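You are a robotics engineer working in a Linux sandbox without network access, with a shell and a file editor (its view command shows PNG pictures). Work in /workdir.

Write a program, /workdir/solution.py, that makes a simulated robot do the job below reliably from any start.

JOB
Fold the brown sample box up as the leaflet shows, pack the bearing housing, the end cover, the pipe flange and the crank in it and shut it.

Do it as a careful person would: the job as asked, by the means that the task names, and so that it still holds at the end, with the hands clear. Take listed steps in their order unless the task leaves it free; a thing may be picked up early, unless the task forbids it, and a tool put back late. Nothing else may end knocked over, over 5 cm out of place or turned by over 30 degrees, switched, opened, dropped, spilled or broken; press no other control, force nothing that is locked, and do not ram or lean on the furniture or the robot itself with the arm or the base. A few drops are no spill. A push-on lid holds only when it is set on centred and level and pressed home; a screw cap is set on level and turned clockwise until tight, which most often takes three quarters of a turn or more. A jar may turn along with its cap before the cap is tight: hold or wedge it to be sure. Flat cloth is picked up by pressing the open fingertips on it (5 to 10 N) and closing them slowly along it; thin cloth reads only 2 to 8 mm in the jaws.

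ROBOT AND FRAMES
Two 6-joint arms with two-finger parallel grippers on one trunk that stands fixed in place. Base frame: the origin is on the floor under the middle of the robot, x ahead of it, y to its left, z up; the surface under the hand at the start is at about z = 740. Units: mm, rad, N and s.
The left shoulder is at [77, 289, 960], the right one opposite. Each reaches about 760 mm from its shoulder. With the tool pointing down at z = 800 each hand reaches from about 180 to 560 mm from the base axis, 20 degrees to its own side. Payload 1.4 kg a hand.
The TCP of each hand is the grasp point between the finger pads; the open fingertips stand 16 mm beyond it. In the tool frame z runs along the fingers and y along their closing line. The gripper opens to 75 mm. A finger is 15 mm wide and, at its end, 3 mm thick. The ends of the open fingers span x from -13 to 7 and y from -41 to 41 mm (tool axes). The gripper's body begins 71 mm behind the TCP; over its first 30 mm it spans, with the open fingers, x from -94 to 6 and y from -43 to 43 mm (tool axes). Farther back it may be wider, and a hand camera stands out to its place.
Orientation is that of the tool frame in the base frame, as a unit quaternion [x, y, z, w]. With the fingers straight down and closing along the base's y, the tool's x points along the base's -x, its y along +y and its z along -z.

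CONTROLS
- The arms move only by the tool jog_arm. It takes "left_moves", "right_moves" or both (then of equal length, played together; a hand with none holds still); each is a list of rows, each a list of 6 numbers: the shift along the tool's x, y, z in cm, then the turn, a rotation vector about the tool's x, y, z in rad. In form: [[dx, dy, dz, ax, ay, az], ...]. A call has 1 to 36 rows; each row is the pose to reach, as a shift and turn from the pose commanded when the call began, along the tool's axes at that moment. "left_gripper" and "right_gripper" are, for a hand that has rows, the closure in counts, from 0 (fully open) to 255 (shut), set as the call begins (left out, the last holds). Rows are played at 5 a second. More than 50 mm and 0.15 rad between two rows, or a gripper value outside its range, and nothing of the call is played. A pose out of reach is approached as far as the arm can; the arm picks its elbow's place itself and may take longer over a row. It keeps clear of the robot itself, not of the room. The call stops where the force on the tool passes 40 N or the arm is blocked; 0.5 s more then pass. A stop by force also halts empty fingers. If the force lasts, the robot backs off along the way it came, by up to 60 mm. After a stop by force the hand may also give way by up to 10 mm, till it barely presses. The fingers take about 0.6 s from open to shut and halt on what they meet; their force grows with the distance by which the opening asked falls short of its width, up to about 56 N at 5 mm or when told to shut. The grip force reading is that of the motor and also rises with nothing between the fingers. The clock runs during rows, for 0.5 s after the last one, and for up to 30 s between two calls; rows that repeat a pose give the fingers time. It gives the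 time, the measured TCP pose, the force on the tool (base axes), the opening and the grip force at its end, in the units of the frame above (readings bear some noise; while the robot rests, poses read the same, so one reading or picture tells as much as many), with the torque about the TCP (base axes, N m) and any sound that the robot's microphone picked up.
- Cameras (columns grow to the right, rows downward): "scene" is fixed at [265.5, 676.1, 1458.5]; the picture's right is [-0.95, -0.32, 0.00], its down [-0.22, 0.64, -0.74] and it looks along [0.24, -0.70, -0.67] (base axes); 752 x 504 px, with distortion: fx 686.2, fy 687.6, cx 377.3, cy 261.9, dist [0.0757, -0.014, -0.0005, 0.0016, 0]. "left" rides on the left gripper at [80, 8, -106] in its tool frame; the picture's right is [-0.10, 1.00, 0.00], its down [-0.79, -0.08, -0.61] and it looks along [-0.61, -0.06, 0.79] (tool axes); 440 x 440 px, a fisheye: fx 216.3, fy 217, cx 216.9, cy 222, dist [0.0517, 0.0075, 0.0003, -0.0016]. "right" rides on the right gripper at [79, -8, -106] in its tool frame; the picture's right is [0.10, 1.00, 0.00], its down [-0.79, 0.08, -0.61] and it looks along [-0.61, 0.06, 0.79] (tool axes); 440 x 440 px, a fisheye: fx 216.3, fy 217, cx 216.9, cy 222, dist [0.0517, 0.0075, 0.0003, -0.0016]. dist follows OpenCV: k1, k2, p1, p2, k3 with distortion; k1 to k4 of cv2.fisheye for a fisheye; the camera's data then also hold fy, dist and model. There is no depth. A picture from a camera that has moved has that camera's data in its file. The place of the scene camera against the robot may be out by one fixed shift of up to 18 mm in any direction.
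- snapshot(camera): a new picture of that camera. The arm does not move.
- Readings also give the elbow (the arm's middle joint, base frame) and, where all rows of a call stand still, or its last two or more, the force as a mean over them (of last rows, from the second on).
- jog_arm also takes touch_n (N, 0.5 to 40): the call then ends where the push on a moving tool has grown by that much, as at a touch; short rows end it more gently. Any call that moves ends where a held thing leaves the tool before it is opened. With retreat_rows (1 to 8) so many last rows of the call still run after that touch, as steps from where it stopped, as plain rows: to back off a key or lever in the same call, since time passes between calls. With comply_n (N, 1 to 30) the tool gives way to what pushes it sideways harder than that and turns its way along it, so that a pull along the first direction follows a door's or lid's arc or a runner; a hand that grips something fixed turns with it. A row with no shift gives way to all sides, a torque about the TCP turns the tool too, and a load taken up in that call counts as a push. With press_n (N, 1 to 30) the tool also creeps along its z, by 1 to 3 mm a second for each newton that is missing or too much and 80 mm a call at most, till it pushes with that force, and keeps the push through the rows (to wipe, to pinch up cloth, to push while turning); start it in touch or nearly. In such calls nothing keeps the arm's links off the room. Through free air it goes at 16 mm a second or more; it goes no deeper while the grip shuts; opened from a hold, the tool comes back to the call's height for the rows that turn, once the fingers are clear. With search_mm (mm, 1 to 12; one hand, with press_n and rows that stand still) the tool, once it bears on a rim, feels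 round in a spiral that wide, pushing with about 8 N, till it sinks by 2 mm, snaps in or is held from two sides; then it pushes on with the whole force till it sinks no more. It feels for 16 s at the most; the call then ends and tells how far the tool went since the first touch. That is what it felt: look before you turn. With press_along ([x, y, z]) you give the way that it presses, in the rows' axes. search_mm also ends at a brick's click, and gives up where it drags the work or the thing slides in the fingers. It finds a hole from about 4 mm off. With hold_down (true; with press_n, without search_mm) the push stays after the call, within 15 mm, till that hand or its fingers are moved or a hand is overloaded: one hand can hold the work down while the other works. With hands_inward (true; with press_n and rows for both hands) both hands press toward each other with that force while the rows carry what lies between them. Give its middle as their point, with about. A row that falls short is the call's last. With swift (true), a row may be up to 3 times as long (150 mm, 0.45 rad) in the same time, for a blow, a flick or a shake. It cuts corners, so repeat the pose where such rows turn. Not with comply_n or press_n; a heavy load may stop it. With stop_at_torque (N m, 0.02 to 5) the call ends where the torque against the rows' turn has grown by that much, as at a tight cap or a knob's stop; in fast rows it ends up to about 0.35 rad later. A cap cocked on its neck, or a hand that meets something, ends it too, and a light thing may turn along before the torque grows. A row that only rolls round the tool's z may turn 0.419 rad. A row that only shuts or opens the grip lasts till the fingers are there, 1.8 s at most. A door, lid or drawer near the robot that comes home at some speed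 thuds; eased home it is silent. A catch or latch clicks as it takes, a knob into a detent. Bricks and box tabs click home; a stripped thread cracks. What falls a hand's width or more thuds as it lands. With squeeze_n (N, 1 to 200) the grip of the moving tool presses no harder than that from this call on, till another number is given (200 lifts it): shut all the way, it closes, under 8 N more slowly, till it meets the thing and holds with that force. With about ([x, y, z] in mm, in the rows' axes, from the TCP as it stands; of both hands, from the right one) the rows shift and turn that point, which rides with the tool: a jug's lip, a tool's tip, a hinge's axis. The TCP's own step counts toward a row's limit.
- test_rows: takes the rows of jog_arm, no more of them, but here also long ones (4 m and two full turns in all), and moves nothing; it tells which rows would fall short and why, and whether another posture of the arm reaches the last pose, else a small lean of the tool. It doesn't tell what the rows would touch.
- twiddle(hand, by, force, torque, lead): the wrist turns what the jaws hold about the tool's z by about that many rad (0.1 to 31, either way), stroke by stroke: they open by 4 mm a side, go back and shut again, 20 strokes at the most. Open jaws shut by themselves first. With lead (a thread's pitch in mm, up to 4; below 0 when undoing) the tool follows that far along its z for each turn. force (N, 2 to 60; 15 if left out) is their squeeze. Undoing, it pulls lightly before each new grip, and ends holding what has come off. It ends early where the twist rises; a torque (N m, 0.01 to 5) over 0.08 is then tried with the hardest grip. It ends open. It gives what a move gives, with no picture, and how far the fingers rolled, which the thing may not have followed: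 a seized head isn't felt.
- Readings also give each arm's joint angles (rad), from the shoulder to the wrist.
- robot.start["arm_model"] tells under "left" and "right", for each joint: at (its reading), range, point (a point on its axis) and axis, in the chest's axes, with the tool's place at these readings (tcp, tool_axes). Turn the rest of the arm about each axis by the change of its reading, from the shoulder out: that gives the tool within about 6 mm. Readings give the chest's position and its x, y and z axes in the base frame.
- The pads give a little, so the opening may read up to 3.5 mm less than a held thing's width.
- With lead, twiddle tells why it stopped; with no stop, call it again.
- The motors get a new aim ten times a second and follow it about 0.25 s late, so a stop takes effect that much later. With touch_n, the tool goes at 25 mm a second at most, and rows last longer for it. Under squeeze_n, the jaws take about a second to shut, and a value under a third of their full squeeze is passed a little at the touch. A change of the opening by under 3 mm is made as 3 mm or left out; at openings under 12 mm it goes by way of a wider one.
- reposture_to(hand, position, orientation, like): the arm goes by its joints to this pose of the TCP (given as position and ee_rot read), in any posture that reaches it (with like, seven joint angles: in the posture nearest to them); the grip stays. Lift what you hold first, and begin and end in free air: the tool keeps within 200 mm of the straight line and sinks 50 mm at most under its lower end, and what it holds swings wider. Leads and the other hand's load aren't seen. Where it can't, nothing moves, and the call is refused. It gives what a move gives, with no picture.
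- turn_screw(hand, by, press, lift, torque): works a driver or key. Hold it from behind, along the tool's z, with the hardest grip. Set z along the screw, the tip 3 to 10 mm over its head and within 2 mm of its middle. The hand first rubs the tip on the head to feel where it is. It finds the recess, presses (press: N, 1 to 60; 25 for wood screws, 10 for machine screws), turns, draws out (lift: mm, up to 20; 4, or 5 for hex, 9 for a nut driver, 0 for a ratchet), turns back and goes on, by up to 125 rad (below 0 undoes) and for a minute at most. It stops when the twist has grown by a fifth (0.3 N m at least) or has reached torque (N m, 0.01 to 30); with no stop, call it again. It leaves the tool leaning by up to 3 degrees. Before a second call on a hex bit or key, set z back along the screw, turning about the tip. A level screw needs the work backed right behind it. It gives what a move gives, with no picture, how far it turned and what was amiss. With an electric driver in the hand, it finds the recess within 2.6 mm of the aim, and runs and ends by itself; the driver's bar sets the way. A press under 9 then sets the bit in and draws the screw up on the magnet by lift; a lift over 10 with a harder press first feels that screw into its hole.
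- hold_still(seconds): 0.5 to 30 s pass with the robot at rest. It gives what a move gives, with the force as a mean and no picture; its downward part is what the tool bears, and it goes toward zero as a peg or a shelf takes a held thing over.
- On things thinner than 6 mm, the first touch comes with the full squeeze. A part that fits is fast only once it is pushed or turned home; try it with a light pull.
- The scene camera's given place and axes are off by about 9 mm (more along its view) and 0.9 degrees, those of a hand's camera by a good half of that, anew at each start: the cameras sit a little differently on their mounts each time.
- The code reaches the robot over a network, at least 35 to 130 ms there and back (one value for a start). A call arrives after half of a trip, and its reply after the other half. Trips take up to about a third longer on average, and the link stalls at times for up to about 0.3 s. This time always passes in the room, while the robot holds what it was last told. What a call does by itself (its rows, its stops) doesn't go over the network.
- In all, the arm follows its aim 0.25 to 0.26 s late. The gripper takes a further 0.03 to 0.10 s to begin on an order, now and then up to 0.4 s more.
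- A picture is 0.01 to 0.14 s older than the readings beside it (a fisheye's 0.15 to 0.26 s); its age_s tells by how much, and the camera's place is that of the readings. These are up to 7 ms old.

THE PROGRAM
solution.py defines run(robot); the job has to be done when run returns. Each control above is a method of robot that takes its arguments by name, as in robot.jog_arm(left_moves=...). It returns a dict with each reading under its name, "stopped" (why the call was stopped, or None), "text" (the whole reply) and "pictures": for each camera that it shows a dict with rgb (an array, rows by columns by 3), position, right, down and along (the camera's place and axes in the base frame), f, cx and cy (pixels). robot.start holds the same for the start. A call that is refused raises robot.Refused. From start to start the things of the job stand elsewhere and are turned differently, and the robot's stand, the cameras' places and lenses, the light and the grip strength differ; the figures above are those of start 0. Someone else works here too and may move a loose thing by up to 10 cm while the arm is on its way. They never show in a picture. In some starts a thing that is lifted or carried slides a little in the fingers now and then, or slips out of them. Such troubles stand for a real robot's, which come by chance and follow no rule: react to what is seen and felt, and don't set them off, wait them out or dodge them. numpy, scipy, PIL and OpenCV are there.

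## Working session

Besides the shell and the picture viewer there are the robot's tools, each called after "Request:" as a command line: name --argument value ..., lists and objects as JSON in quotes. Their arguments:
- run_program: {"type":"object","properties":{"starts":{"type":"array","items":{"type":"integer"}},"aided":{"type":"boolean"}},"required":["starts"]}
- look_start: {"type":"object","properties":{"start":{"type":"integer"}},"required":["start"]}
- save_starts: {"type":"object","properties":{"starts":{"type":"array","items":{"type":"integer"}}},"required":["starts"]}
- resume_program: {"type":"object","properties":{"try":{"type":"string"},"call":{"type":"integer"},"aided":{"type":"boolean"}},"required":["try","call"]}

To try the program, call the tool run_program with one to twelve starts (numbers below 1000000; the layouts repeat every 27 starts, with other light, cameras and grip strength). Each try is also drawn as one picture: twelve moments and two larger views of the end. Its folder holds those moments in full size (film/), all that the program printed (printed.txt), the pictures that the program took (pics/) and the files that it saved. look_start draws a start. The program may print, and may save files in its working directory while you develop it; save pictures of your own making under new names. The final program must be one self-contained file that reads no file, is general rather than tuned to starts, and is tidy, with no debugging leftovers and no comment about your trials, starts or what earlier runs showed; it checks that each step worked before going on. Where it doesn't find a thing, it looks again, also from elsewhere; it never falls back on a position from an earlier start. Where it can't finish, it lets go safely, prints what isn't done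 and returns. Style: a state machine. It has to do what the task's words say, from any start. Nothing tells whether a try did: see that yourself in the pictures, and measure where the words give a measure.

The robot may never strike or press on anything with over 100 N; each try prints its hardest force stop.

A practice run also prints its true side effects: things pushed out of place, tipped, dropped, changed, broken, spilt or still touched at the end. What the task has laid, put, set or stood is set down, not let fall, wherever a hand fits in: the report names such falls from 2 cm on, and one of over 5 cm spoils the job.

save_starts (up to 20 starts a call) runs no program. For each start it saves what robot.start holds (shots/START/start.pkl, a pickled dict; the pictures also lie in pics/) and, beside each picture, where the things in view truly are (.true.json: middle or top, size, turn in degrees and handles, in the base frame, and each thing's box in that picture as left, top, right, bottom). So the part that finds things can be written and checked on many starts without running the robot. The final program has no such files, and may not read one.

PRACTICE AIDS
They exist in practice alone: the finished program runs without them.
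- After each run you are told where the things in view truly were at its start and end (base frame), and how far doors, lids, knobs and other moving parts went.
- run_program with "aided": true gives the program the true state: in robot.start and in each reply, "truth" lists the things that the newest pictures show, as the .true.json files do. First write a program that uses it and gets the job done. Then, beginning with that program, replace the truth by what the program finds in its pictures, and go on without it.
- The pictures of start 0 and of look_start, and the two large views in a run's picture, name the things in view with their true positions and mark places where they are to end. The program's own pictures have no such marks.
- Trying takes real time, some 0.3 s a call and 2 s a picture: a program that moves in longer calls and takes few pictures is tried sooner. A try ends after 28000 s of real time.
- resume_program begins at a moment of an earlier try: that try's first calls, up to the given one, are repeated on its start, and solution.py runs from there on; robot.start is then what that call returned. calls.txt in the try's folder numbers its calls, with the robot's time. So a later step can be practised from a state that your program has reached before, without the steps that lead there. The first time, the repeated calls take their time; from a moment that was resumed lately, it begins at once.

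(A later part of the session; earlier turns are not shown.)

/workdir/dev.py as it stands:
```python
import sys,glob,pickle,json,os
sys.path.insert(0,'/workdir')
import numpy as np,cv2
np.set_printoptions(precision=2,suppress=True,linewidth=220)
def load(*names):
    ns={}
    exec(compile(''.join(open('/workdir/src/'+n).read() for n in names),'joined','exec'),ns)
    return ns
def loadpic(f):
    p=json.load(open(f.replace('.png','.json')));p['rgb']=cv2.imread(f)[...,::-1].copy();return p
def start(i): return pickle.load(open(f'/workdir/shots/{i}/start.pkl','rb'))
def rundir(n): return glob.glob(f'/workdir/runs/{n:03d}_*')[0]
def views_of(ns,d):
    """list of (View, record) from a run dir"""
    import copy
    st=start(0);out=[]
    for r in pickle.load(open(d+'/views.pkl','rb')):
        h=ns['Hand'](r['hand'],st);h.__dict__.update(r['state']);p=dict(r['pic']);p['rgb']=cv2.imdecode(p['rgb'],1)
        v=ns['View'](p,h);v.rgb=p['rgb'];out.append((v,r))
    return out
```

```bash
cd /workdir && for s in 3 0; do echo == $s; grep -v "measure wide=False" runs/061_start$s/dbg.txt | cut -c1-150 | awk 'NR>22' | grep -v "facing" | head -230; done
```

```text
== 3
    seen (412,-18,-82.0) 
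    true (412,-18,-82.0) 
   drag 13 [array([402. ,  65.6]), array([ 402. , -104.4])]
      lag [array([ 5.4, -2.9,  1.2]), array([ 0. , -0.9,  0.1])] [array([-1.4,  1.1, -4.8]), array([-2. ,  0.8, -5.3])]
      lag [array([ 5.4, -2.9,  1.3]), array([ 0. , -0.9,  0.1])] [array([-1.1,  1.1, -4.4]), array([-1.9,  0.8, -5.2])]
      lag [array([ 4.5, -2.4,  1. ]), array([ 0. , -0.9,  0.1])] [array([-0.7,  0.9, -4.4]), array([-1.9,  0.7, -5.2])]
98 t=181 lay_out #2
    seen (379,-3,-85.8) 
    true (379,-3,-85.8) 
   touch [ 1.3 -0.5 -1.3] [-0.1  0.1 -6.5]
   touch [ 1.  -0.6 -0.2] [-0.1  0.1 -7. ]
   after [array([391.2,  50.6, 742.2]), array([381.9, -93. , 742.1]), array([395.3,  68.3, 741.9]), array([375.4, -73.7, 742.5])]
107 t=196 sides #1
    seen (381,-2,-85.7) 
    true (381,-2,-85.7) 
   > lift left left side
      115 l pinched [-118.   -27.5   -1.4] F [ -1.9  -0.1 -21.1] w 45.9
      117 l rolled [-101.   -25.9    3.2] F [ -1.4   0.3 -15.1] w 9.4
119 t=215 sides #2
    seen (380,-1,-85.9) LS16
    true (380,-2,-85.7) LS14
   > sweep left left side
      131 l follow 41/41 extra 0.1 [-74.3   0.7  23.4] F [ 4.3 -0.2 -5.6] w 24.1
      137 l peak [157.] [-68.1  -0.5   8.5] F [  8.   -0.1 -24. ] w 23.5
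140 t=251 sides #3
    seen (380,-3,-85.8) LS82 LF-44 LB-45
    true (380,-2,-86.0) LS82 LF-44 LB-44
   > lift right right side
      148 r pinched [114.7 -31.2  -0.7] F [  2.    0.2 -21.6] w 45.2
      150 r rolled [ 99.2 -29.4   5.6] F [  2.1   0.7 -16.2] w 9.5
152 t=269 sides #4
    seen (381,-6,-85.6) LS82 RS16 LF-43 LB-45
    true (381,-4,-85.7) LS82 RS15 LF-43 LB-44
   > sweep right right side
      164 r follow 40/41 extra -0.0 [72.7 -1.1 26.1] F [-4.2  0.  -5.4] w 24.0
      169 r peak [157.] [63.3 -1.5 10.9] F [ -7.2  -0.4 -21.4] w 23.5
172 t=304 sides #5
    seen (380,-4,-85.6) LS83 RS82 LF-43 RF-43 LB-45 RB-43
    true (381,-3,-85.4) LS83 RS82 LF-43 RF-43 LB-44 RB-43
175 t=306 ears #1
   > tuck_ear left back ear left
      185 l follow 40/40 extra -1.0 [-71.9  52.3  21.2] F [-0.3 -0.9 -0.1] w 0.0
188 t=334 ears #2
    seen (379,-5,-85.0) LS85 RS80 LF-43 RF-41 LB86 RB-42
    true (380,-7,-84.8) LS85 RS81 LF-43 RF-39 LB88 RB-42
   > tuck_ear right back ear right
      201 r follow 40/40 extra -1.6 [75.2 47.6 20.7] F [ 0.1 -0.6  0.2] w 0.0
204 t=364 ears #3
    seen (379,-6,-84.9) LS83 RS84 LF-43 RF-40 LB85 RB93
    true (380,-6,-84.9) LS82 RS85 LF-43 RF-39 LB88 RB93
   carry left 13
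213 t=380 ears #4
    seen (411,-4,-91.0) LS83 RS84 LF-43 RF-40 LB85 RB92
    true (412,-3,-91.0) LS82 RS85 LF-43 RF-39 LB88 RB93
   > tuck_ear left front ear left
      226 l follow 40/40 extra -0.7 [-72.4 -54.8  23.7] F [-0.1  1.3 -1.6] w 0.0
229 t=413 ears #5
    seen (412,-4,-91.1) LS89 RS85 LF112 RF-39 LB86 RB91
    true (412,-3,-91.0) LS90 RS85 LF88 RF-39 LB88 RB93
    OFF {'LF': 24} [0.9 0.1]
    FIXED ['left front ear']
   > tuck_ear right front ear right
      242 r follow 39/39 extra -0.9 [ 70.3 -51.5  23.9] F [ 0.   0.8 -0.8] w 0.0
245 t=450 ears #6
    seen (411,-4,-91.2) LS89 RS88 LF88 RF109 LB85 RB91
    true (412,-3,-91.0) LS90 RS88 LF88 RF88 LB88 RB93
    OFF {'RF': 21} [1.4 0.2]
    FIXED ['right front ear']
248 t=457 front #1
   carry right 13
254 t=472 front #2
    seen (385,-106,-1.5) LS89 RS85 LF87 RF87 LB85 RB92
    true (386,-105,-1.4) LS90 RS88 LF88 RF88 LB88 RB93
   > lift right inner wall
      262 r pinched [   1.1 -142.5   -1.5] F [ -0.2  -1.8 -20.4] w 40.0
      264 r rolled [   1.5 -133.6   11.1] F [  0.4  -1.5 -17.5] w 38.6
266 t=493 front #3
    seen (385,-109,-1.4) LS89 RS84 LF88 RF87 LB86 RB93 I12
    true (386,-107,-1.4) LS90 RS88 LF88 RF88 LB88 RB93 I9
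   > lift right inner wall
      274 r pinched [   0.4 -141.4   -1.7] F [ -0.1  -1.7 -20.5] w 38.1
      276 r rolled [   0.7 -133.5   11. ] F [  0.5  -1.4 -17.3] w 36.4
278 t=512 front #4
    seen (386,-109,-1.3) LS89 RS85 LF87 RF87 LB85 RB93 I15
    true (386,-108,-1.4) LS90 RS88 LF88 RF88 LB88 RB93 I16
   > sweep right inner wall
      294 r follow 69/69 extra -0.3 [  0.5 -47.6  19.4] F [-0.2 -1.  -5.7] w 24.0
      295 r peak [88.  79.4 54.7] [  0.5 -47.6  19.4] F [-0.2 -1.  -5.7] w 24.0
297 t=545 front #5
    seen (383,-113,-1.5) LS89 RS84 LF88 RF86 LB85 RB93 F61 T41 I18
    true (386,-108,-1.4) LS90 RS90 LF88 RF88 LB88 RB93 F52 T56 I20
    OFF {'RS': -6, 'F': 9, 'T': -15} [5.7 0.1]
    FIXED ['front wall', 'wall top']
   > roll_in right
      310 r follow 36/36 extra 1.5 [  2.  -46.8  16.5] F [-0.3 -2.9 -6. ] w 46.1
      311 r shut 34 [  1.  -57.7  14.3] F [-0.3 -0.6 -2.1] w 34.2
      312 r shut 25 [  1.1 -62.   10.3] F [-0.  -0.3 -5.2] w 24.7
      313 r shut 25 [  0.9 -61.1   1.6] F [-0.  -0.5 -5.7] w 24.8
      314 r shut 25 [  0.9 -60.6   1.8] F [-0.2 -0.9 -0.1] w 25.0
      315 r shut 0 [  0.2 -68.8   1.5] F [-0.2 -0.7  2.1] w 8.7
      316 r pressed [  0.6 -69.5   0.1] F [ -0.1  -0.7 -18.2] w 9.0
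320 t=580 front #6
    seen (383,-109,-1.8) LS91 RS85 LF88 RF86 LB85 RB94 F90 T79 I96
    true (386,-108,-1.4) LS90 RS90 LF90 RF90 LB88 RB93 F89 T77 I101
    OFF {'RS': -5} [2.7 0.4]
323 t=582 flap #1
   > lift left flap
      328 l pinched [  1.1 274.9  -2.2] F [  0.1   1.9 -20.5] w 42.0
      330 l rolled [  2.4 259.2   2.6] F [  0.6   1.9 -15.2] w 10.0
332 t=600 flap #2
    seen (384,-106,-1.6) LS90 RS86 LF88 RF83 LB85 RB91 F91 T80 I97 FL6
    true (386,-103,-1.3) LS90 RS90 LF90 RF90 LB88 RB93 F89 T79 I100 FL10
    OFF {'RF': -6} [3.  0.3]
   > lift left flap
      340 l pinched [  2.3 275.5  -2.2] F [ -0.    2.  -20.3] w 43.0
      342 l rolled [  3.3 262.5   2.9] F [  0.2   1.4 -15.1] w 10.0
344 t=619 flap #3
    seen (384,-107,-1.9) LS90 RS86 LF88 RF83 LB85 RB91 F91 T80 I96 FL20
    true (387,-107,-1.6) LS90 RS90 LF90 RF90 LB88 RB92 F89 T79 I99 FL21
    OFF {'RF': -7} [2.6 0.2]
   > sweep left flap
      356 l follow 39/39 extra -1.8 [  1.3 242.9  16.3] F [-0.4 -4.9 -5. ] w 24.1
      360 l peak [157.] [  0.5 238.    2.5] F [ -0.   -8.  -21.4] w 23.6
362 t=650 flap #4
    seen (384,-108,-1.7) LS90 RS86 LF88 RF83 LB86 RB91 F90 T80 I97 FL102
    true (386,-107,-1.5) LS90 RS90 LF90 RF90 LB88 RB92 F89 T80 I99 FL102
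    OFF {'RF': -7} [2.6 0.2]
365 t=653 wings #1
   carry right 8
371 t=668 wings #2
    seen (504,-84,49.0) LS89 RS87 LF88 RF83 LB84 RB90 F87 T78 I95 FL100
    true (505,-85,48.8) LS90 RS90 LF90 RF90 LB88 RB92 F89 T80 I99 FL102
    OFF {'RF': -7} [1.2 0.2]
   carry right 13
380 t=684 wings #3
    seen (539,-14,84.6) LS87 RS87 LF88 RF83 LB86 RB90 F84 T77 I95 FL100
    true (541,-14,84.5) LS89 RS90 LF90 RF90 LB88 RB92 F89 T80 I99 FL102
    OFF {'RF': -7} [2.2 0.1]
   > lift left right wing
      388 l pinched [108.1 195.7  -1.9] F [  1.8   0.  -20.5] w 40.5
      390 l rolled [ 92.3 193.8   2.8] F [  1.8  -0.3 -15.5] w 8.7
392 t=703 wings #4
    seen (540,-12,83.8) LS87 RS87 LF88 RF83 LB88 RB91 F83 T77 I95 RW-2 FL100
    true (541,-12,83.9) LS89 RS90 LF90 RF90 LB88 RB92 F89 T80 I99 FL102
    OFF {'RF': -7, 'F': -6} [1.5 0.1]
   > lift left right wing
      400 l pinched [108.1 195.7  -1.8] F [  1.8  -0.1 -20.6] w 41.1
      402 l rolled [ 89.8 195.4   2.7] F [  2.3  -0.6 -15.7] w 9.2
404 t=721 wings #5
    seen (539,-11,83.5) LS87 RS87 LF88 RF83 LB88 RB92 F82 T76 I94 FL100
    true (540,-10,83.6) LS89 RS90 LF90 RF90 LB88 RB92 F89 T80 I99 FL102
    OFF {'RF': -7, 'F': -7} [1.7 0. ]
   > lift left right wing
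      412 l pinched [107.4 196.4  -1.6] F [  1.9  -0.2 -20.7] w 41.7
      414 l rolled [100.8 195.7   8. ] F [  1.1  -0.2 -16.4] w 27.0
416 t=739 wings #6
    seen (540,-13,84.4) LS86 RS89 LF88 RF83 LB88 RB92 F82 T76 I94 RW16 FL101
    true (542,-12,84.5) LS89 RS90 LF90 RF90 LB88 RB92 F89 T80 I99 RW19 FL102
    OFF {'RF': -7, 'F': -7, 'I': -5} [2.2 0.1]
   > lift left right wing
      424 l pinched [106.9 196.2  -2.1] F [  2.   -0.1 -20.3] w 40.0
      426 l rolled [ 99.4 195.3   7.1] F [  1.   -0.2 -16.4] w 26.2
428 t=757 wings #7
    seen (542,-16,85.3) LS86 RS89 LF88 RF83 LB88 RB94 F82 T76 I94 RW23 FL101
    true (543,-15,85.2) LS89 RS90 LF90 RF90 LB88 RB92 F89 T80 I99 RW30 FL102
    OFF {'RF': -7, 'F': -7, 'I': -5, 'RW': -7} [1.9 0.2]
   > sweep left right wing
      441 l follow 27/27 extra 3.4 [ 88.6 197.8  20.1] F [-9.3  0.2 -0.7] w 24.7
      442 l peak [103.8] [ 88.6 197.7  19.5] F [-9.1  0.3 -0.4] w 24.7
444 t=784 wings #8
    seen (542,-16,85.4) LS86 RS87 LF88 RF83 LB87 RB94 F82 T75 I94 RW47 FL101
    true (543,-16,85.4) LS89 RS90 LF90 RF90 LB88 RB92 F89 T80 I99 RW54 FL102
    OFF {'RF': -7, 'F': -7, 'I': -5, 'RW': -6} [0.8 0. ]
   > lift right left wing
      452 r pinched [-106.6  196.7   -0.5] F [ -1.7   0.  -21.5] w 36.6
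      454 r rolled [-101.   197.5   10. ] F [ -1.   -0.4 -17.7] w 26.9
456 t=803 wings #9
    seen (542,-15,85.1) LS86 RS87 LF88 RF83 LB87 RB93 F82 T76 I94 LW16 RW47 FL102
    true (543,-14,85.1) LS89 RS90 LF90 RF90 LB88 RB92 F89 T80 I99 LW15 RW53 FL102
    OFF {'RF': -7, 'F': -7, 'RW': -6} [1.5 0. ]
   > lift right left wing
      464 r pinched [-105.2  196.8   -0.4] F [ -1.6  -0.1 -21.4] w 35.9
      466 r rolled [-98.7 198.1   9.8] F [ -1.2  -0.6 -17.9] w 27.2
468 t=822 wings #10
    seen (543,-14,84.6) LS86 RS87 LF88 RF83 LB87 RB93 F81 T76 I94 LW23 RW47 FL102
    true (544,-14,84.5) LS89 RS90 LF90 RF90 LB88 RB92 F89 T80 I99 LW24 RW53 FL102
    OFF {'RF': -7, 'F': -8, 'RW': -7} [0.7 0. ]
   > sweep right left wing
      479 r follow 27/27 extra 0.9 [-88.  197.6  22.9] F [ 7.2 -0.1 -1.2] w 24.5
      480 r peak [104.] [-87.8 197.2  23. ] F [ 7.1 -0.1 -1.1] w 24.5
482 t=846 wings #11
    seen (542,-15,84.3) LS86 RS86 LF88 RF83 LB88 RB93 F81 T76 I95 LW48 RW47 FL102
    true (544,-13,84.5) LS89 RS90 LF90 RF90 LB88 RB92 F89 T80 I99 LW52 RW53 FL102
    OFF {'RF': -7, 'F': -8, 'RW': -6} [2.4 0.2]
485 t=849 back #1
   > raise_lid left right wing
      491 l gripped [ 96.6 214.2  13.6] F [-0.4  0.1 -1.3] w 2.7
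   STOP 492 stopped in row 14 (left hand): the held thing left the tool; the commanded pose is now the measured one
   REFUSED jog_arm row 1 steps farther than a row can; nothing moved
  TROUBLE back row 1 steps farther than a row can; nothing moved
496 t=873 back #2
    seen (546,-13,83.8) LS88 RS88 LF88 RF83 LB87 RB93 F82 T76 I94 B10 L3 LW47 RW47 FL103
    true (546,-13,83.7) LS89 RS90 LF90 RF90 LB88 RB92 F89 T80 I99 B15 L-2 LW52 RW54 FL102
    OFF {'RF': -7, 'F': -7, 'L': 5, 'RW': -7} [0.4 0.1]
   > raise_lid left right wing
      505 l gripped [ 97.7 213.   42.1] F [-0.6 -0.1 -0.9] w 3.1
      507 l pulled [104.1  65.4 125.2] F [-1.8 -1.5 -0.9] w 2.7
      508 l lowered [ 97.3 168.9  94.6] F [-0.5  0.6 -0.1] w 2.9
511 t=906 back #3
    seen (531,-43,72.4) LS87 RS89 LF88 RF83 LB88 RB93 F80 T76 I96 B18 L2 LW47 RW47 FL102
    true (528,-41,72.7) LS89 RS90 LF90 RF90 LB87 RB92 F89 T80 I99 B21 LW52 RW54 FL102
    OFF {'RF': -7, 'F': -9, 'RW': -7} [3.1 0.3]
    FIXED ['front wall']
   carry right 13
520 t=922 back #4
    seen (529,-42,72.7) LS88 RS91 LF88 RF83 LB87 RB93 F85 T75 I96 B17 L4 LW48 RW47 FL102
    true (528,-41,72.7) LS89 RS90 LF90 RF90 LB87 RB92 F89 T80 I99 B21 LW52 RW54 FL102
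    OFF {'RF': -7, 'RW': -7} [1.1 0. ]
   carry right 13
529 t=937 back #5
    seen (528,-42,72.6) LS88 RS92 LF88 RF83 LB88 RB93 F84 T75 I96 B17 L4 LW48 RW47 FL102
    true (528,-41,72.7) LS89 RS90 LF90 RF90 LB87 RB92 F89 T80 I99 B21 LW52 RW54 FL102
    OFF {'RF': -7, 'F': -5, 'RW': -7} [1.2 0.1]
   carry right 13
538 t=952 back #6
    seen (528,-42,72.5) LS88 RS92 LF88 RF83 LB87 RB94 F84 T75 I96 B17 L4 LW48 RW47 FL102
    true (528,-41,72.7) LS89 RS90 LF90 RF90 LB87 RB92 F89 T80 I99 B21 LW52 RW54 FL102
    OFF {'RF': -7, 'F': -6, 'T': -5, 'RW': -7} [1.3 0.1]
   carry right 13
547 t=967 back #7
== 0
    seen (497,-28,-11.6) 
    true (497,-28,-11.6) 
   drag 7 [array([459.8,  12.6]), array([ 517.9, -147.2])]
      lag [array([ 8.7, -2.9, -1.5]), array([-4.6, -0.6,  0.1])] [array([-1.3,  0.5, -6. ]), array([-2.7,  0.7, -5.1])]
      lag [array([ 9.4, -4.5, -0.4]), array([-2.1, -1.5, -0.1])] [array([-0.7,  0.4, -5.2]), array([-2.8,  0.6, -5.4])]
      lag [array([ 8.2, -5. , -0.5]), array([-1.2, -1. ,  0.6])] [array([ 0.3, -0.1, -5.2]), array([-2.9,  0.5, -5. ])]
98 t=181 lay_out #2
    seen (421,-17,-28.8) 
    true (421,-17,-28.8) 
   drag 9 [array([401.7,  80.7]), array([459.9, -79.1])]
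      lag [array([2. , 2.3, 0.4]), array([-4.4, -0.1, -0.5])] [array([ 2.4, -0.6, -4.6]), array([-2.7,  0.7, -5.4])]
      lag [array([0.6, 2.3, 0.1]), array([-1.2, -1. , -0.3])] [array([ 2.5, -0.5, -4.6]), array([-2.9,  0.7, -5.3])]
      lag [array([0.2, 2.7, 0.1]), array([-0.4, -0.5,  0. ])] [array([ 2.7, -0.2, -4.5]), array([-2.9,  0.6, -5.2])]
106 t=194 lay_out #3
    seen (414,-22,-39.8) 
    true (414,-22,-39.8) 
   drag 11 [array([397.4,  73. ]), array([455.6, -86.7])]
      lag [array([ 1.6,  2.8, -0.5]), array([-3.7, -0.7, -0.3])] [array([ 2.5, -0.3, -5. ]), array([-2.5,  0.9, -5.4])]
      lag [array([1.6, 1.8, 0.3]), array([-2.6, -1.1,  0.1])] [array([ 2.7, -0.1, -4.6]), array([-2.8,  0.8, -5.1])]
      lag [array([1. , 1.9, 0.3]), array([-0.8, -0.9, -0. ])] [array([ 2.7,  0.3, -4.4]), array([-2.9,  0.7, -5.2])]
114 t=206 lay_out #4
    measure wide=True share 0.96 0.6s
    seen (409,-20,-52.5) 
    true (409,-20,-52.5) 
   drag 13 [array([395.7,  71.8]), array([453.9, -88. ])]
      lag [array([2. , 1.8, 0.3]), array([-0.9, -1. ,  0.1])] [array([ 2.7, -0.2, -4.8]), array([-2.1,  0.9, -5.3])]
      lag [array([1.5, 1.5, 0. ]), array([-1.4, -0.8,  0.2])] [array([ 3. , -0.1, -4.9]), array([-2.3,  0.7, -5.1])]
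      lag [array([1. , 1.1, 0.4]), array([-1.4, -0.9, -0.1])] [array([ 3. ,  0.1, -4.6]), array([-2.4,  0.7, -5.3])]
122 t=220 lay_out #5
    measure wide=True share 0.97 0.8s
    seen (399,-14,-64.3) 
    true (399,-14,-64.3) 
   drag 13 [array([361. ,  61.9]), array([419.1, -97.9])]
      lag [array([ 3.5, -2.4, -0.1]), array([-4.6, -2.3, -0.3])] [array([ 2.1,  1.3, -5. ]), array([-2.4,  0.7, -5.6])]
      lag [array([ 3.2, -2.6,  0.2]), array([-3.5, -2. , -0.2])] [array([ 2.3,  1.1, -4.8]), array([-2.6,  0.6, -5.6])]
      lag [array([ 0.7, -2.5, -0. ]), array([-0.1, -2.2, -0.4])] [array([ 2.3,  0.8, -5. ]), array([-2.9,  0.3, -5.1])]
130 t=234 lay_out #6
    seen (385,-1,-77.1) 
    true (385,-1,-77.1) 
   drag 13 [array([375.2,  82.2]), array([375.2, -87.8])]
      lag [array([ 0.5, -1.3,  0.2]), array([-4.2,  0.6, -0.3])] [array([ 2.3, -0.5, -4.8]), array([-2.6,  1. , -5.6])]
      lag [array([-1.7, -0.3, -0.3]), array([ 1.4, -0.3, -0.1])] [array([ 2.2, -0.6, -5. ]), array([-2.5,  1. , -5.6])]
      lag [array([-1.5,  0.1, -0.3]), array([ 1.1, -0.5, -0.4])] [array([ 2.2, -0.7, -5.2]), array([-2.6,  0.7, -5.3])]
138 t=246 lay_out #7
    seen (379,-3,-84.4) 
    true (379,-3,-84.4) 
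   touch [-0.9  1.   0.3] [-0.1  0.1 -7. ]
   touch [ 1.3 -0.6 -0.1] [-0.2  0.  -6.9]
   after [array([444.9,  63.7, 742.1]), array([414.5, -83.6, 741.8]), array([391.7,  69.7, 742.7]), array([377.6, -73.9, 742.5])]
147 t=260 sides #1
    seen (380,-3,-84.4) 
    true (380,-3,-84.4) 
   > lift left left side
      155 l pinched [-117.5  -30.1   -0.7] F [ -1.8   0.  -21.7] w 46.5
      157 l rolled [-98.5 -29.    5.5] F [ -2.    0.8 -16.4] w 9.3
159 t=279 sides #2
    seen (379,1,-85.1) LS4
    true (379,1,-85.1) LS4
   > lift left left side
      167 l pinched [-117.2  -29.2   -0.5] F [ -1.7  -0.1 -21.7] w 45.6
      169 l rolled [-110.3  -31.1   12.8] F [ -1.2   0.3 -17.5] w 34.8
171 t=297 sides #3
    seen (379,-0,-85.0) LS17
    true (379,-1,-84.8) LS16
   > sweep left left side
      183 l follow 40/40 extra -0.3 [-74.7  -0.7  23.5] F [ 3.6  0.  -3.2] w 24.0
      188 l peak [157.] [-67.9  -1.7  10. ] F [  6.5  -0.3 -21.1] w 23.4
191 t=331 sides #4
    seen (380,-2,-85.0) LS81 LF-43 LB-44
    true (379,-1,-85.0) LS82 LF-42 LB-42
   > lift right right side
      199 r pinched [115.3 -29.6  -1.1] F [  2.3   0.  -21.1] w 46.5
      201 r rolled [ 98.5 -29.1   4. ] F [  2.1   0.6 -15.6] w 9.6
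203 t=349 sides #5
    seen (379,-7,-84.6) LS81 RS14 LF-43 LB-44
    true (379,-5,-84.6) LS82 RS14 LF-42 LB-42
   > lift right right side
      211 r pinched [113.9 -29.5  -0.9] F [  2.    0.1 -21.5] w 43.8
   STOP 213 stopped (right hand): the force on the tool passed its limit at 40 N (the readings are from after the stop); the commanded pose is now the
      213 r rolled [110.4 -33.3  18.2] F [  1.5   0.7 -19.1] w 29.7
215 t=364 sides #6
  TROUBLE sides row 6 (row 6: joint 4 at its end (1 is at the shoulder); short by 11.0 mm and 0.0 rad)
219 t=369 sides #7
    seen (379,-2,-84.9) LS82 RS19 LF-43 LB-43
    true (379,-2,-85.0) LS82 RS22 LF-42 LB-42
   > sweep right right side
      232 r follow 40/40 extra 1.2 [73.7 -1.  22.9] F [-4.9 -0.2 -5.9] w 24.0
      238 r peak [157.] [67.2 -1.7  9.9] F [ -8.2  -0.4 -24.4] w 23.4
241 t=405 sides #8
    seen (379,-2,-85.0) LS83 RS81 LF-43 RF-44 LB-43 RB-43
    true (379,-2,-84.8) LS83 RS82 LF-42 RF-43 LB-42 RB-44
244 t=407 ears #1
   > tuck_ear left back ear left
      254 l follow 40/40 extra -1.2 [-71.5  50.3  20.9] F [-0.1 -0.2  0.1] w 0.0
257 t=434 ears #2
    seen (378,-3,-84.8) LS85 RS79 LF-42 RF-42 LB84 RB-43
    true (379,-5,-84.6) LS85 RS81 LF-42 RF-40 LB89 RB-43
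    OFF {'LB': -5} [1.8 0.1]
   > tuck_ear right back ear right
      270 r follow 40/40 extra -1.6 [75.8 47.8 22.9] F [-0.1 -0.8 -0.5] w 0.0
273 t=462 ears #3
    seen (378,-3,-84.8) LS82 RS83 LF-41 RF-41 LB85 RB93
    true (378,-3,-84.8) LS81 RS85 LF-40 RF-40 LB89 RB94
   carry right 11
282 t=478 ears #4
    seen (401,-91,-14.7) LS80 RS80 LF-39 RF-41 LB87 RB94
    true (402,-92,-14.7) LS81 RS84 LF-40 RF-40 LB89 RB93
   > tuck_ear right front ear right
      295 r follow 39/39 extra -1.5 [ 75.1 -53.   29.2] F [-0.2  1.4 -2.2] w 0.0
298 t=509 ears #5
    seen (402,-91,-14.8) LS80 RS82 LF-39 RF80 LB88 RB93
    true (402,-92,-14.7) LS81 RS87 LF-40 RF81 LB89 RB93
   carry left 13
307 t=530 ears #6
    seen (402,-105,-0.6) LS78 RS83 LF-38 RF80 LB88 RB93
    true (404,-104,-0.7) LS80 RS87 LF-38 RF81 LB89 RB93
   > tuck_ear left front ear right
      320 r follow 39/39 extra -0.5 [-75.6 -53.8  24. ] F [-0.1  1.8 -2.8] w 0.0
323 t=560 ears #7
    seen (403,-105,-0.5) LS82 RS83 LF86 RF80 LB88 RB92
    true (404,-104,-0.7) LS86 RS87 LF87 RF81 LB89 RB93
326 t=564 front #1
   carry left 13
332 t=579 front #2
    seen (382,-102,-0.2) LS79 RS83 LF86 RF80 LB87 RB92
    true (383,-102,-0.3) LS82 RS87 LF87 RF81 LB89 RB93
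   > lift right inner wall
      341 r narrowed [   0.6 -143.2    0.5] F [-0.1  0.1 -6.7] w 33.3
      343 r pinched [   0.3 -143.1   -1. ] F [ -0.2  -1.  -21. ] w 33.0
      345 r rolled [  -1.1 -136.9   10. ] F [  0.4  -0.1 -16.1] w 32.4
347 t=606 front #3
    seen (382,-102,0.1) LS79 RS83 LF87 RF81 LB87 RB93 I12
    true (383,-101,0.4) LS82 RS87 LF87 RF81 LB89 RB93 I11
   > lift right inner wall
      355 r pinched [   1.6 -142.6   -1.5] F [ -0.1  -1.7 -20.6] w 37.2
      357 r rolled [   1.7 -135.2   10.1] F [  0.3  -0.7 -16.4] w 33.6
359 t=626 front #4
    seen (382,-102,0.2) LS79 RS83 LF87 RF80 LB87 RB92 I17
    true (383,-101,0.0) LS82 RS87 LF87 RF81 LB89 RB93 I18
   > sweep right inner wall
      375 r follow 68/69 extra 2.2 [  2.4 -49.7  26.4] F [ -0.3  -1.2 -11. ] w 23.7
      376 r peak [88.  78.4 54.2] [  1.8 -49.7  24.3] F [-0.2 -1.2 -9.9] w 23.7
378 t=659 front #5
    seen (382,-101,0.1) LS81 RS82 LF87 RF81 LB88 RB93 F54 T45 I17
    true (383,-101,0.0) LS85 RS86 LF87 RF84 LB89 RB93 F52 T30 I45
    OFF {'T': 15, 'I': -28} [0.6 0.1]
    FIXED ['wall top', 'inner wall']
   > roll_in right
      389 r follow 38/39 extra -1.1 [  1.8 -50.9  18.3] F [-0.3  0.1 -5.8] w 45.6
      390 r shut 34 [  1.  -61.4  17.4] F [-0.2  0.2 -4.3] w 34.2
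      391 r shut 25 [  1.5 -66.2  14.2] F [-0.2  0.7 -7.6] w 24.3
      392 r shut 25 [  1.  -65.9   1.3] F [-0.2  0.3 -5.7] w 24.6
      393 r shut 25 [  0.8 -66.2   2.2] F [-0.2  0.2 -0.8] w 24.6
      394 r shut 0 [  1.3 -72.1   6.7] F [-0.1 -0.  -1.3] w 9.3
      395 r pressed [  1.  -74.1   0.1] F [ -0.3  -0.2 -18.5] w 9.3
399 t=689 front #6
    seen (382,-102,0.2) LS84 RS83 LF87 RF81 LB88 RB92 F51 T34 I71
    true (382,-101,0.4) LS87 RS87 LF87 RF85 LB89 RB93 F52 T32 I68
   > roll_in right
      409 r follow 39/39 extra -2.0 [  0.3 -66.    6.4] F [-0.3  0.7 -2.5] w 46.2
   STOP 410 stopped in row 4 (right hand): the held thing left the tool; the commanded pose is now the measured one
   REFUSED jog_arm row 1 steps farther than a row can; nothing moved
  TROUBLE front row 1 steps farther than a row can; nothing moved
414 t=713 front #7
    seen (382,-97,0.3) LS85 RS83 LF87 RF81 LB87 RB92 F50 T31 I71
    true (382,-97,0.4) LS88 RS87 LF87 RF84 LB89 RB93 F52 T26 I54
    OFF {'T': 5, 'I': 17} [0.5 0.1]
    FIXED ['inner wall']
   > roll_in right
      433 r follow 26/41 extra 5.0 [  0.6 -50.6  35.2] F [  0.2  -1.7 -18.1] w 46.8
      434 r shut 34 [  0.1 -67.   35. ] F [  0.2   2.4 -14.6] w 33.6
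      435 r shut 25 [ -0.4 -67.9  34.5] F [  0.4   2.1 -19.3] w 27.0
      436 r shut 25 [  0.4 -68.9  34.1] F [  0.5   2.7 -24.4] w 27.0
      437 r shut 25 [ -0.5 -68.   34.3] F [  0.5   2.5 -18.9] w 27.0
      438 r shut 0 [  0.8 -66.9  35.2] F [  0.6   0.5 -16.8] w 8.4
      439 r pressed [ -2.8 -67.4  27.7] F [  0.6   0.4 -33.4] w 9.9
443 t=754 front #8
    seen (379,-92,-0.4) LS90 RS86 LF87 RF80 LB87 RB94 F51 T40 I60
    true (381,-91,-0.3) LS92 RS92 LF88 RF88 LB89 RB93 F52 T22 I75
    OFF {'RS': -6, 'RF': -8, 'T': 18, 'I': -15} [2.  0.1]
    FIXED ['wall top', 'inner wall']
   > roll_in right
      453 r follow 43/43 extra -2.0 [ -4.8 -77.7   6.9] F [-0.   2.9 -4.2] w 45.6
      454 r shut 34 [ -3.4 -81.2  13.4] F [-0.4  3.5 -3.1] w 33.9
      455 r shut 25 [ -2.8 -84.7   6.6] F [-0.6  3.3 -4.1] w 24.0
      456 r shut 25 [ -1.7 -83.2   2.3] F [-0.5  3.2 -7.1] w 24.0
      457 r shut 25 [ -2.1 -83.1   2.7] F [-0.5  3.3 -1.8] w 24.0
      458 r shut 0 [  1.8 -79.3   8.1] F [-0.4  1.4 -2.1] w 3.9
      459 r pressed [  1.  -80.5   5.7] F [ -0.4   0.7 -21.9] w 2.7
463 t=784 front #9
    seen (380,-86,-0.6) LS91 RS87 LF85 RF81 LB87 RB95 F54 T-10 I56
    true (383,-87,-0.7) LS92 RS92 LF88 RF88 LB89 RB93 F52 T14 I35
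    OFF {'RS': -5, 'RF': -7, 'T': -23, 'I': 21} [2.6 0.1]
    FIXED ['wall top', 'inner wall']
   carry left 13
472 t=803 front #10
    seen (380,-89,-0.6) LS91 RS87 LF86 RF82 LB87 RB95 F53 T12 I34
    true (383,-87,-0.7) LS92 RS92 LF88 RF88 LB89 RB93 F52 T14 I35
    OFF {'RF': -6} [2.8 0.1]
   > sweep right inner wall
      487 r follow 35/41 extra 5.0 [ -1.7 -57.   35.7] F [ -0.   -0.7 -18.1] w 23.7
      488 r peak [88.  67.8 48.7] [ -1.8 -56.8  35.7] F [ -0.   -0.7 -18.1] w 23.7
490 t=836 front #11
    seen (382,-89,-0.5) LS91 RS87 LF86 RF83 LB86 RB94 F52 T19 I41
    true (383,-87,-0.3) LS92 RS92 LF88 RF88 LB89 RB93 F50 T18 I48
    OFF {'RS': -5, 'RF': -6, 'I': -7} [2.6 0.1]
   > roll_in right
      500 r follow 44/44 extra -2.0 [ -5.4 -58.5  22.5] F [-0.1  2.5 -2.5] w 46.2
      501 r shut 34 [ -1.9 -76.1  12.3] F [-0.4  2.7 -2.2] w 34.2
      502 r shut 25 [ -1.5 -76.5   8.5] F [-0.4  2.1 -4.9] w 25.2
      503 r shut 25 [ -1.4 -77.4   7.1] F [-0.3  2.4 -9.6] w 25.5
      504 r shut 25 [ -1.6 -76.1   8.5] F [-0.3  2.4 -4.7] w 25.5
      505 r shut 0 [  3.3 -73.7  15. ] F [-0.3  0.6 -5.7] w 4.5
      506 r pressed [  4.3 -73.4   3.3] F [ -0.4  -0.1 -20.2] w 2.7
510 t=866 front #12
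    seen (386,-79,-0.3) LS91 RS87 LF85 RF84 LB87 RB95 F52 T12 I30
    true (388,-79,0.0) LS92 RS92 LF88 RF88 LB88 RB93 F52 T9 I33
   carry left 13
519 t=883 front #13
    seen (385,-79,-0.3) LS91 RS87 LF85 RF85 LB86 RB95 F52 T11 I30
    true (388,-79,0.0) LS92 RS92 LF88 RF88 LB88 RB93 F52 T9 I33
   carry left 13
halted
END front [1, 5, 7, 8, 7, 14, 0, 0, 0, 0, 0] calls 528 clock 902.2 real 1190
```

```bash
cd /workdir && cat tr.py | head -40; python3 tr.py 061_start3 511 520 right; python3 tr.py 061_start0 463 472 left; python3 tr.py 061_start3 496 510 left right
```

```text
from dev import *
ns=load('a_core.py','b_box.py');globals().update({k:v for k,v in ns.items() if not k.startswith('__')})
np.set_printoptions(precision=1)
SHORT={'left side':'LS','right side':'RS','left front ear':'LF','right front ear':'RF','left back ear':'LB','right back ear':'RB','front wall':'F','wall top':'T','inner wall':'I','back wall':'B','lid':'L','left wing':'LW','right wing':'RW','flap':'FL'}
def tname(n): return n.replace('brown sample box','').replace('lid wing','wing').replace('lid flap','flap').strip() or 'box'
d=glob.glob(f'runs/{sys.argv[1]}*')[0];a,b=int(sys.argv[2]),int(sys.argv[3]);hs=sys.argv[4:]
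L=pickle.load(open(d+'/log.pkl','rb'));S=pickle.load(open(d+'/states.pkl','rb'));base=min(S)
ks=[k for k in S if k>=b and S[k]['box']] or [max(S)]
prev={}
for n in range(a,b+1):
    l=L[n-base-1];k=min([k for k in S if k>n+2] or [max(S)]);s=S[k];place=s['box'][0];out=f"{n} {l['name'][:4]} "
    for hn in hs:
        h=Hand(hn,s['start']);h.__dict__.update(s['hands'][hn]);h.q=l['q'][hn];h.sent_q=l['sent'][hn]
        t=inverse(place)@h.pose
        out+=f"{hn[0]} {apply(t,TIP)} aim {apply(inverse(place)@h.aim,TIP)} z{(100*t[:2,2]).round()} F{place[:3,:3].T@h.push()} w{l['r'].get(hn+'_gripper_width',0):.0f} "
    T={SHORT[tname(t['name'])]:t['now'] for t in l['r'].get('truth',[]) if tname(t['name']) in SHORT}
    out+=' '.join(f'{k}{v:.0f}' for k,v in T.items() if abs(v-prev.get(k,0))>0.9);prev.update(T);print(out,l['r'].get('heard',''))
511 jog_ r [-30.4 -52.6 160. ] aim [-46.9 -23.9  60.8] z[ 42. -27.] F[ -0.3   1.1 -18.6] w0 RW54 T80 FL102 I99 F89 RF90 LF90 RB92 RS90 
512 jog_ r [-167.6  110.5  218.2] aim [-173.8  121.6  170. ] z[ 14. -24.] F[ -1.6   3.7 -18.8] w0 LW52 LB87 LS89 B21 
513 snap r [-167.6  110.5  218.2] aim [-173.8  121.6  170. ] z[ 14. -24.] F[ -1.6   3.7 -18.8] w0  
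514 snap r [-167.6  110.5  218.2] aim [-173.8  121.6  170. ] z[ 14. -24.] F[ -1.6   3.7 -18.8] w0  
515 jog_ r [-102.1   18.3  136.2] aim [-122.1   53.5   55.3] z[ 19. -25.] F[  1.4   1.9 -21.3] w30  
516 jog_ r [-98.   11.4 108.8] aim [-120.8   53.2   25.4] z[ 19. -25.] F[  1.7   1.5 -21.8] w30  
517 jog_ r [-98.2  11.9 105.2] aim [-120.8   53.2   25.4] z[ 18. -25.] F[  1.4   1.7 -20.8] w0  
518 jog_ r [-75.4 -10.3 115.2] aim [-97.6  30.   25.4] z[ 19. -24.] F[  0.6   2.6 -21.2] w0  
519 jog_ r [-75.  -10.5 114.9] aim [-97.6  30.   25.4] z[ 19. -24.] F[  0.7   2.3 -21.2] w26  
520 jog_ r [-79.9  -1.7 135.7] aim [-98.9  30.   55.3] z[ 18. -22.] F[ -0.2   3.5 -19.1] w26  
463 jog_ l [ 13.8  61.7 119. ] aim [-0.8 84.2 53.9] z[  5. -29.] F[  0.8  -3.6 -19.7] w0 I31 T12 F52 LF88 RF88 RB93 LS92 LB89 RS92 
464 jog_ l [  6.4 143.6 223.3] aim [ -0.8 150.  170. ] z[  4. -17.] F[ -0.2  -0.8 -22.5] w0 I35 T14 
465 snap l [  6.4 143.6 223.3] aim [ -0.8 150.  170. ] z[  4. -17.] F[ -0.2  -0.8 -22.5] w0  
466 snap l [  6.4 143.6 223.3] aim [ -0.8 150.  170. ] z[  4. -17.] F[ -0.2  -0.8 -22.5] w0  
467 jog_ l [-80.5  -2.7 133.7] aim [-95.4  19.8  55.4] z[  4. -17.] F[  2.5  -0.2 -23.8] w30  
468 jog_ l [-78.8  -7.7 106. ] aim [-95.8  19.8  25.4] z[  4. -18.] F[  2.6  -0.3 -24.4] w30  
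469 jog_ l [-79.2  -7.4 103.2] aim [-95.8  19.8  25.4] z[  4. -17.] F[  2.5  -0.3 -23.6] w1  
470 jog_ l [-78.9 -43.2 107.6] aim [-96.3 -17.5  25.4] z[  4. -17.] F[  2.1  -0.2 -23.3] w1  
471 jog_ l [-78.4 -44.  107.6] aim [-96.3 -17.5  25.4] z[  4. -17.] F[  2.2  -0.3 -23.3] w26  
472 jog_ l [-81.6 -38.1 128.3] aim [-95.9 -17.5  55.4] z[  3. -16.] F[  1.9  -0.  -21. ] w26  
496 jog_ l [ 98.9  69.4 147.9] aim [ 96.6  62.4 152.9] z[-21. -19.] F[ 0.1 -0.   1.2] w0 r [-21.3 -65.5 247.9] aim [-24.8 -56.8 138.3] z[ 54. -45.] F[  3.6  -5.6 -19.4] w0 RB92 RS90 RW54 B15 L-2 RF90 T80 I99 LB88 FL102 
497 jog_ l [168.8 170.  170.2] aim [169.1 164.8 170. ] z[1. 2.] F[-0.  -0.7  0. ] w0 r [-173.4  117.   218.9] aim [-178.8  127.   170. ] z[ 15. -23.] F[ -1.6   3.6 -19.3] w0 LW52 LS89 
498 snap l [168.8 170.  170.2] aim [169.1 164.8 170. ] z[1. 2.] F[-0.  -0.7  0. ] w0 r [-173.4  117.   218.9] aim [-178.8  127.   170. ] z[ 15. -23.] F[ -1.6   3.6 -19.3] w0  
499 snap l [168.8 170.  170.2] aim [169.1 164.8 170. ] z[1. 2.] F[-0.  -0.7  0. ] w0 r [-173.4  117.   218.9] aim [-178.8  127.   170. ] z[ 15. -23.] F[ -1.6   3.6 -19.3] w0  
500 jog_ l [263.2 270.7 164.3] aim [261.2 265.3 160. ] z[0. 2.] F[-0.4 -0.6 -3.3] w0 r [-29.1 -51.7 164.2] aim [-45.  -20.   52.8] z[ 44. -29.] F[  1.4  -1.3 -21.1] w0 LF90 F89 
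501 jog_ l [263.2 271.4 163.9] aim [261.2 265.3 160. ] z[0. 2.] F[-0.4 -0.7 -2.9] w0 r [-48.7 -17.1   5. ] aim [-90.   51.2 -89.9] z[30. -6.] F[  0.6  -0.6 -23.3] w0  
502 jog_ l [102.5 211.3  78.9] aim [100.  208.1  75.4] z[-23.  -3.] F[-1.  -0.3 -2.1] w40 r [-47.8 -16.5   5.2] aim [-90.   51.2 -89.9] z[30. -6.] F[  0.5  -0.5 -23.3] w0  
503 jog_ l [102.2 212.3  43.7] aim [100.  208.1  40.4] z[-23.  -3.] F[-0.9 -0.2 -1.9] w40 r [-47.8 -16.5   5.2] aim [-90.   51.2 -89.9] z[30. -6.] F[  0.5  -0.5 -23.3] w0  
504 jog_ l [ 98.2 213.9  42.9] aim [ 95.  208.1  40.4] z[-23.  -2.] F[-0.8 -0.2 -1.6] w9 r [-47.9 -16.6   5.2] aim [-90.   51.2 -89.9] z[30. -6.] F[  0.5  -0.5 -23.3] w0 RW62 B14 
505 jog_ l [ 97.7 213.   42.1] aim [ 95.  208.1  40.4] z[-23.  -3.] F[-0.6 -0.1 -0.9] w3 r [-47.9 -16.6   5.2] aim [-90.   51.2 -89.9] z[30. -6.] F[  0.5  -0.5 -23.3] w0 RW76 B13 
506 jog_ l [105.   65.1 125.2] aim [ 94.8  51.  126.4] z[-20. -20.] F[-1.9 -1.5 -1. ] w3 r [-48.9 -25.5   9.9] aim [-90.   51.2 -89.9] z[29. -9.] F[  1.   -0.3 -23.8] w0 RW65 B43 L4 
507 hold l [104.1  65.4 125.2] aim [ 94.8  51.  126.4] z[-20. -20.] F[-1.8 -1.5 -0.9] w3 r [-48.9 -25.5   9.9] aim [-90.   51.2 -89.9] z[29. -9.] F[  1.   -0.3 -23.8] w0  
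508 jog_ l [ 97.3 168.9  94.6] aim [ 94.9 172.1  94.1] z[-23. -12.] F[-0.5  0.6 -0.1] w3 r [-46.  -15.2  10.8] aim [-90.   51.2 -89.9] z[30. -5.] F[  0.7  -1.3 -24.9] w0 RW71 L3 
509 jog_ l [106.1 163.3  93.3] aim [105.7 160.5  94.1] z[-24.  -9.] F[ 0.1 -0.1  0.6] w36 r [-46.9 -23.9  10.8] aim [-89.7  43.7 -89.9] z[30. -6.] F[  0.7  -1.3 -24.9] w0 RW54 
510 jog_ l [118.5 166.6 136. ] aim [115.7 160.3 139.1] z[-23.  -8.] F[-0.1 -0.5  1.1] w36 r [-46.9 -23.9  10.8] aim [-89.7  43.7 -89.9] z[30. -6.] F[  0.7  -1.3 -24.9] w0 B21 
```

```bash
cd /workdir && python3 tr.py 061_start3 486 495 left right; python3 tr.py 061_start0 366 377 right; grep -n "raise_lid" -A32 src/c_ops_r52.txt | head -60
```

```text
486 jog_ l [262.7 259.2 159.8] aim [263.9 259.7 160. ] z[0. 0.] F[ 0.1 -0.1  0. ] w0 r [-43.1 -27.5  64.7] aim [-45.  -20.   52.8] z[ 32. -10.] F[ 0.5 -0.3 -2.6] w0 LF90 LS89 T80 I99 F89 LB88 RF90 RS90 RB92 
487 jog_ l [262.7 259.2 159.8] aim [263.9 259.7 160. ] z[0. 0.] F[ 0.1 -0.1  0. ] w0 r [-48.8 -13.   -0.6] aim [-89.4  51.7 -88.7] z[29. -5.] F[  0.2  -0.1 -21.9] w0  
488 jog_ l [ 99.6 213.2  50.1] aim [100.  215.   47.9] z[-24.  -1.] F[-0.5  0.1 -0.9] w40 r [-50.1 -15.3   0.5] aim [-89.4  51.7 -88.7] z[29. -5.] F[  0.4  -0.1 -22.1] w0 RW53 FL102 
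489 jog_ l [101.3 212.   16. ] aim [100.  215.   12.9] z[-24.  -1.] F[-1.   0.2 -2.2] w40 r [-49.9 -15.5   0.8] aim [-89.4  51.7 -88.7] z[29. -5.] F[  0.4  -0.1 -22.2] w0  
490 jog_ l [100.5 214.3  12.8] aim [ 95.  215.   12.9] z[-23.   0.] F[-1.3  0.2 -1.3] w8 r [-50.4 -15.5   0.5] aim [-89.4  51.7 -88.7] z[29. -5.] F[  0.4  -0.1 -22.1] w0 RW63 
491 jog_ l [ 96.6 214.2  13.6] aim [ 95.  215.   12.9] z[-25.   0.] F[-0.4  0.1 -1.3] w3 r [-49.9 -15.5   0.8] aim [-89.4  51.7 -88.7] z[29. -5.] F[  0.4  -0.1 -22.2] w0 RW76 
492 jog_ l [ 97.9  52.8 125.4] aim [ 94.8  46.9 125.4] z[-23. -23.] F[-0.5 -0.5 -0.5] w0 r [-45.8 -21.8   5.6] aim [-89.4  51.7 -88.7] z[30. -7.] F[  0.5  -0.4 -22.9] w0 B15 
493 jog_ l [ 99.4  58.4 122.9] aim [ 97.9  52.8 125.4] z[-22. -21.] F[-0.1 -0.4  0.4] w0 r [-45.8 -21.8   5.6] aim [-89.4  51.7 -88.7] z[30. -7.] F[  0.5  -0.4 -22.9] w0  
494 jog_ l [ 98.9  69.4 147.9] aim [ 96.6  62.4 152.9] z[-21. -19.] F[ 0.1 -0.   1.2] w0 r [-48.  -19.1   5.6] aim [-92.2  54.  -88.7] z[30. -7.] F[  0.5  -0.4 -22.9] w0  
495 jog_ l [ 98.9  69.4 147.9] aim [ 96.6  62.4 152.9] z[-21. -19.] F[ 0.1 -0.   1.2] w0 r [-24.8 -56.8 108.3] aim [-48.  -19.1   5.6] z[ 43. -28.] F[  1.6  -2.4 -19.7] w0 RW54 
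366 jog_ r [  -0.1 -141.1   12. ] aim [  -3.  -127.5   13.9] z[-0. 52.] F[ 0.1  4.2 -2.5] w24 I19 T1 RB93 LB89 RF81 LF87 RS87 
367 jog_ r [  -0.7 -133.1   38.7] aim [  -1.5 -121.1   43.7] z[-0. 52.] F[ 0.2  3.1 -0.7] w24 I25 B4 T5 F7 
368 jog_ r [   0.7 -117.7   63. ] aim [  -1.6 -100.    67.1] z[ 1. 51.] F[-0.1  5.2 -2.6] w24 I32 B7 T10 F14 
369 jog_ r [  1.6 -95.8  73.8] aim [ -1.  -78.8  79.3] z[ 1. 49.] F[-0.1  4.6 -1. ] w24 B4 F42 
370 jog_ r [  1.7 -66.3  76.9] aim [ -0.9 -55.6  79.8] z[ 0. 48.] F[-0.1  3.1 -1.2] w24 I29 B1 T8 F75 RF87 
371 jog_ r [  1.7 -46.3  71.9] aim [ -1.8 -39.2  64.1] z[ 1. 39.] F[-0.3  3.4 -5.8] w24 I31 T9 F91 RF90 LF91 
372 jog_ r [  1.  -38.   62.9] aim [ -1.9 -32.   51.9] z[ 1. 31.] F[-0.3  3.1 -6.7] w24 I45 T15 
373 jog_ r [  1.8 -33.3  52. ] aim [ -2.8 -31.3  36.5] z[ 1. 24.] F[-0.3  2.4 -8.5] w24 I52 T30 LF93 
374 jog_ r [  1.6 -32.2  38.5] aim [ -4.9 -38.7  21.7] z[ 1. 19.] F[-0.4  0.3 -8.4] w24 I54 T55 RF92 LF96 LS83 
375 jog_ r [  2.3 -37.8  27.6] aim [ -7.1 -49.6   5.7] z[ 1. 10.] F[ -0.3  -0.6 -11. ] w24 I78 LF94 LS84 
376 hold r [  1.7 -38.7  25.5] aim [ -7.1 -50.5   5.7] z[ 1. 10.] F[-0.2 -0.7 -9.9] w24 I80 LF93 
377 jog_ r [   0.3 -106.3  103.6] aim [   0.1 -105.   103.9] z[-0. 50.] F[ 0.2  0.5 -0.2] w24 I45 T30 F52 LF87 
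253:    def raise_lid(self, hand, name):
254-        """Takes the lid by a wing and swings it upright, so that the back wall stays raised."""
255-        rig, box = self.rig, self.box
256-        slopes = np.arange(box.angles["back wall"], 86, 6)
257-        bent = [box.bent({"back wall": s, "lid": s / 5, name: min(74 + s / 4, 90)}) for s in slopes]
258-        spots = [apply(b.frame(name), (np.sign(PANELS[name].hinge[0, 3]) * 110, 215, CARD / 2)) for b in bent]
259-        turns = [box.place[:3, :3] @ rot_y(hand.sign * max(16 - s / 4, 0)) @ rot_x(-s / 6) @ pointing_down(90) for s in slopes]
260-        path = [pose(p - r @ (TIP - (3, 0, 6)), r) for p, r in zip(spots, turns)]
261-        r = box.place[:3, :3] @ rot_y(-18 * hand.sign) @ rot_x(-4) @ pointing_down(90 + 90 * hand.sign)
262-        pin = pose(box.point(-45 * hand.sign, -20, CARD) - r @ TIP, r)
263-        other = rig.other(hand)
264-        rig.travel({other: shifted(pin, (0, 0, 50))}, grip={other: 0})
265-        rig.move({other: [pin, other.pressing(pin, vec(0, 0, -22))]}, step=14)
266-        REP(other, 'pinned')
267-        first = shifted(path[0], -5 * box.hinge(name)[:3, 0])
268-        rig.travel({hand: shifted(first, (0, 0, 35))}, grip={hand: 40}, squeeze_n=200)
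269-        rig.move({hand: first}, step=12)
270-        rig.move({hand: path[0]}, grip={hand: 0}, squeeze_n=22, rest=4)
271-        rig.move({hand: path[0]}, squeeze_n=7, rest=2)
272-        REP(hand, 'gripped')
273-        for i in range(0,len(path),4):
274-            rig.move({hand: path[i:i+4]}, step=20)
275-            REP(hand, 'pulled')
276-        rig.call("hold_still", seconds=3)
277-        down = path[:len(path) // 2 - 1:-1]
278-        rig.move({hand: down}, step=20)
279-        REP(hand, 'lowered')
280-        last = shifted(down[-1], -8 * box.hinge(name)[:3, 0])
281-        rig.move({hand: last}, grip={hand: 36}, squeeze_n=200)
282-        rig.move({hand: shifted(last, (0, 0, 45)), other: shifted(pin, (0, 0, 60))}, step=15)
283-        REP(hand, 'released')
284-
285-    def shut(self):
```

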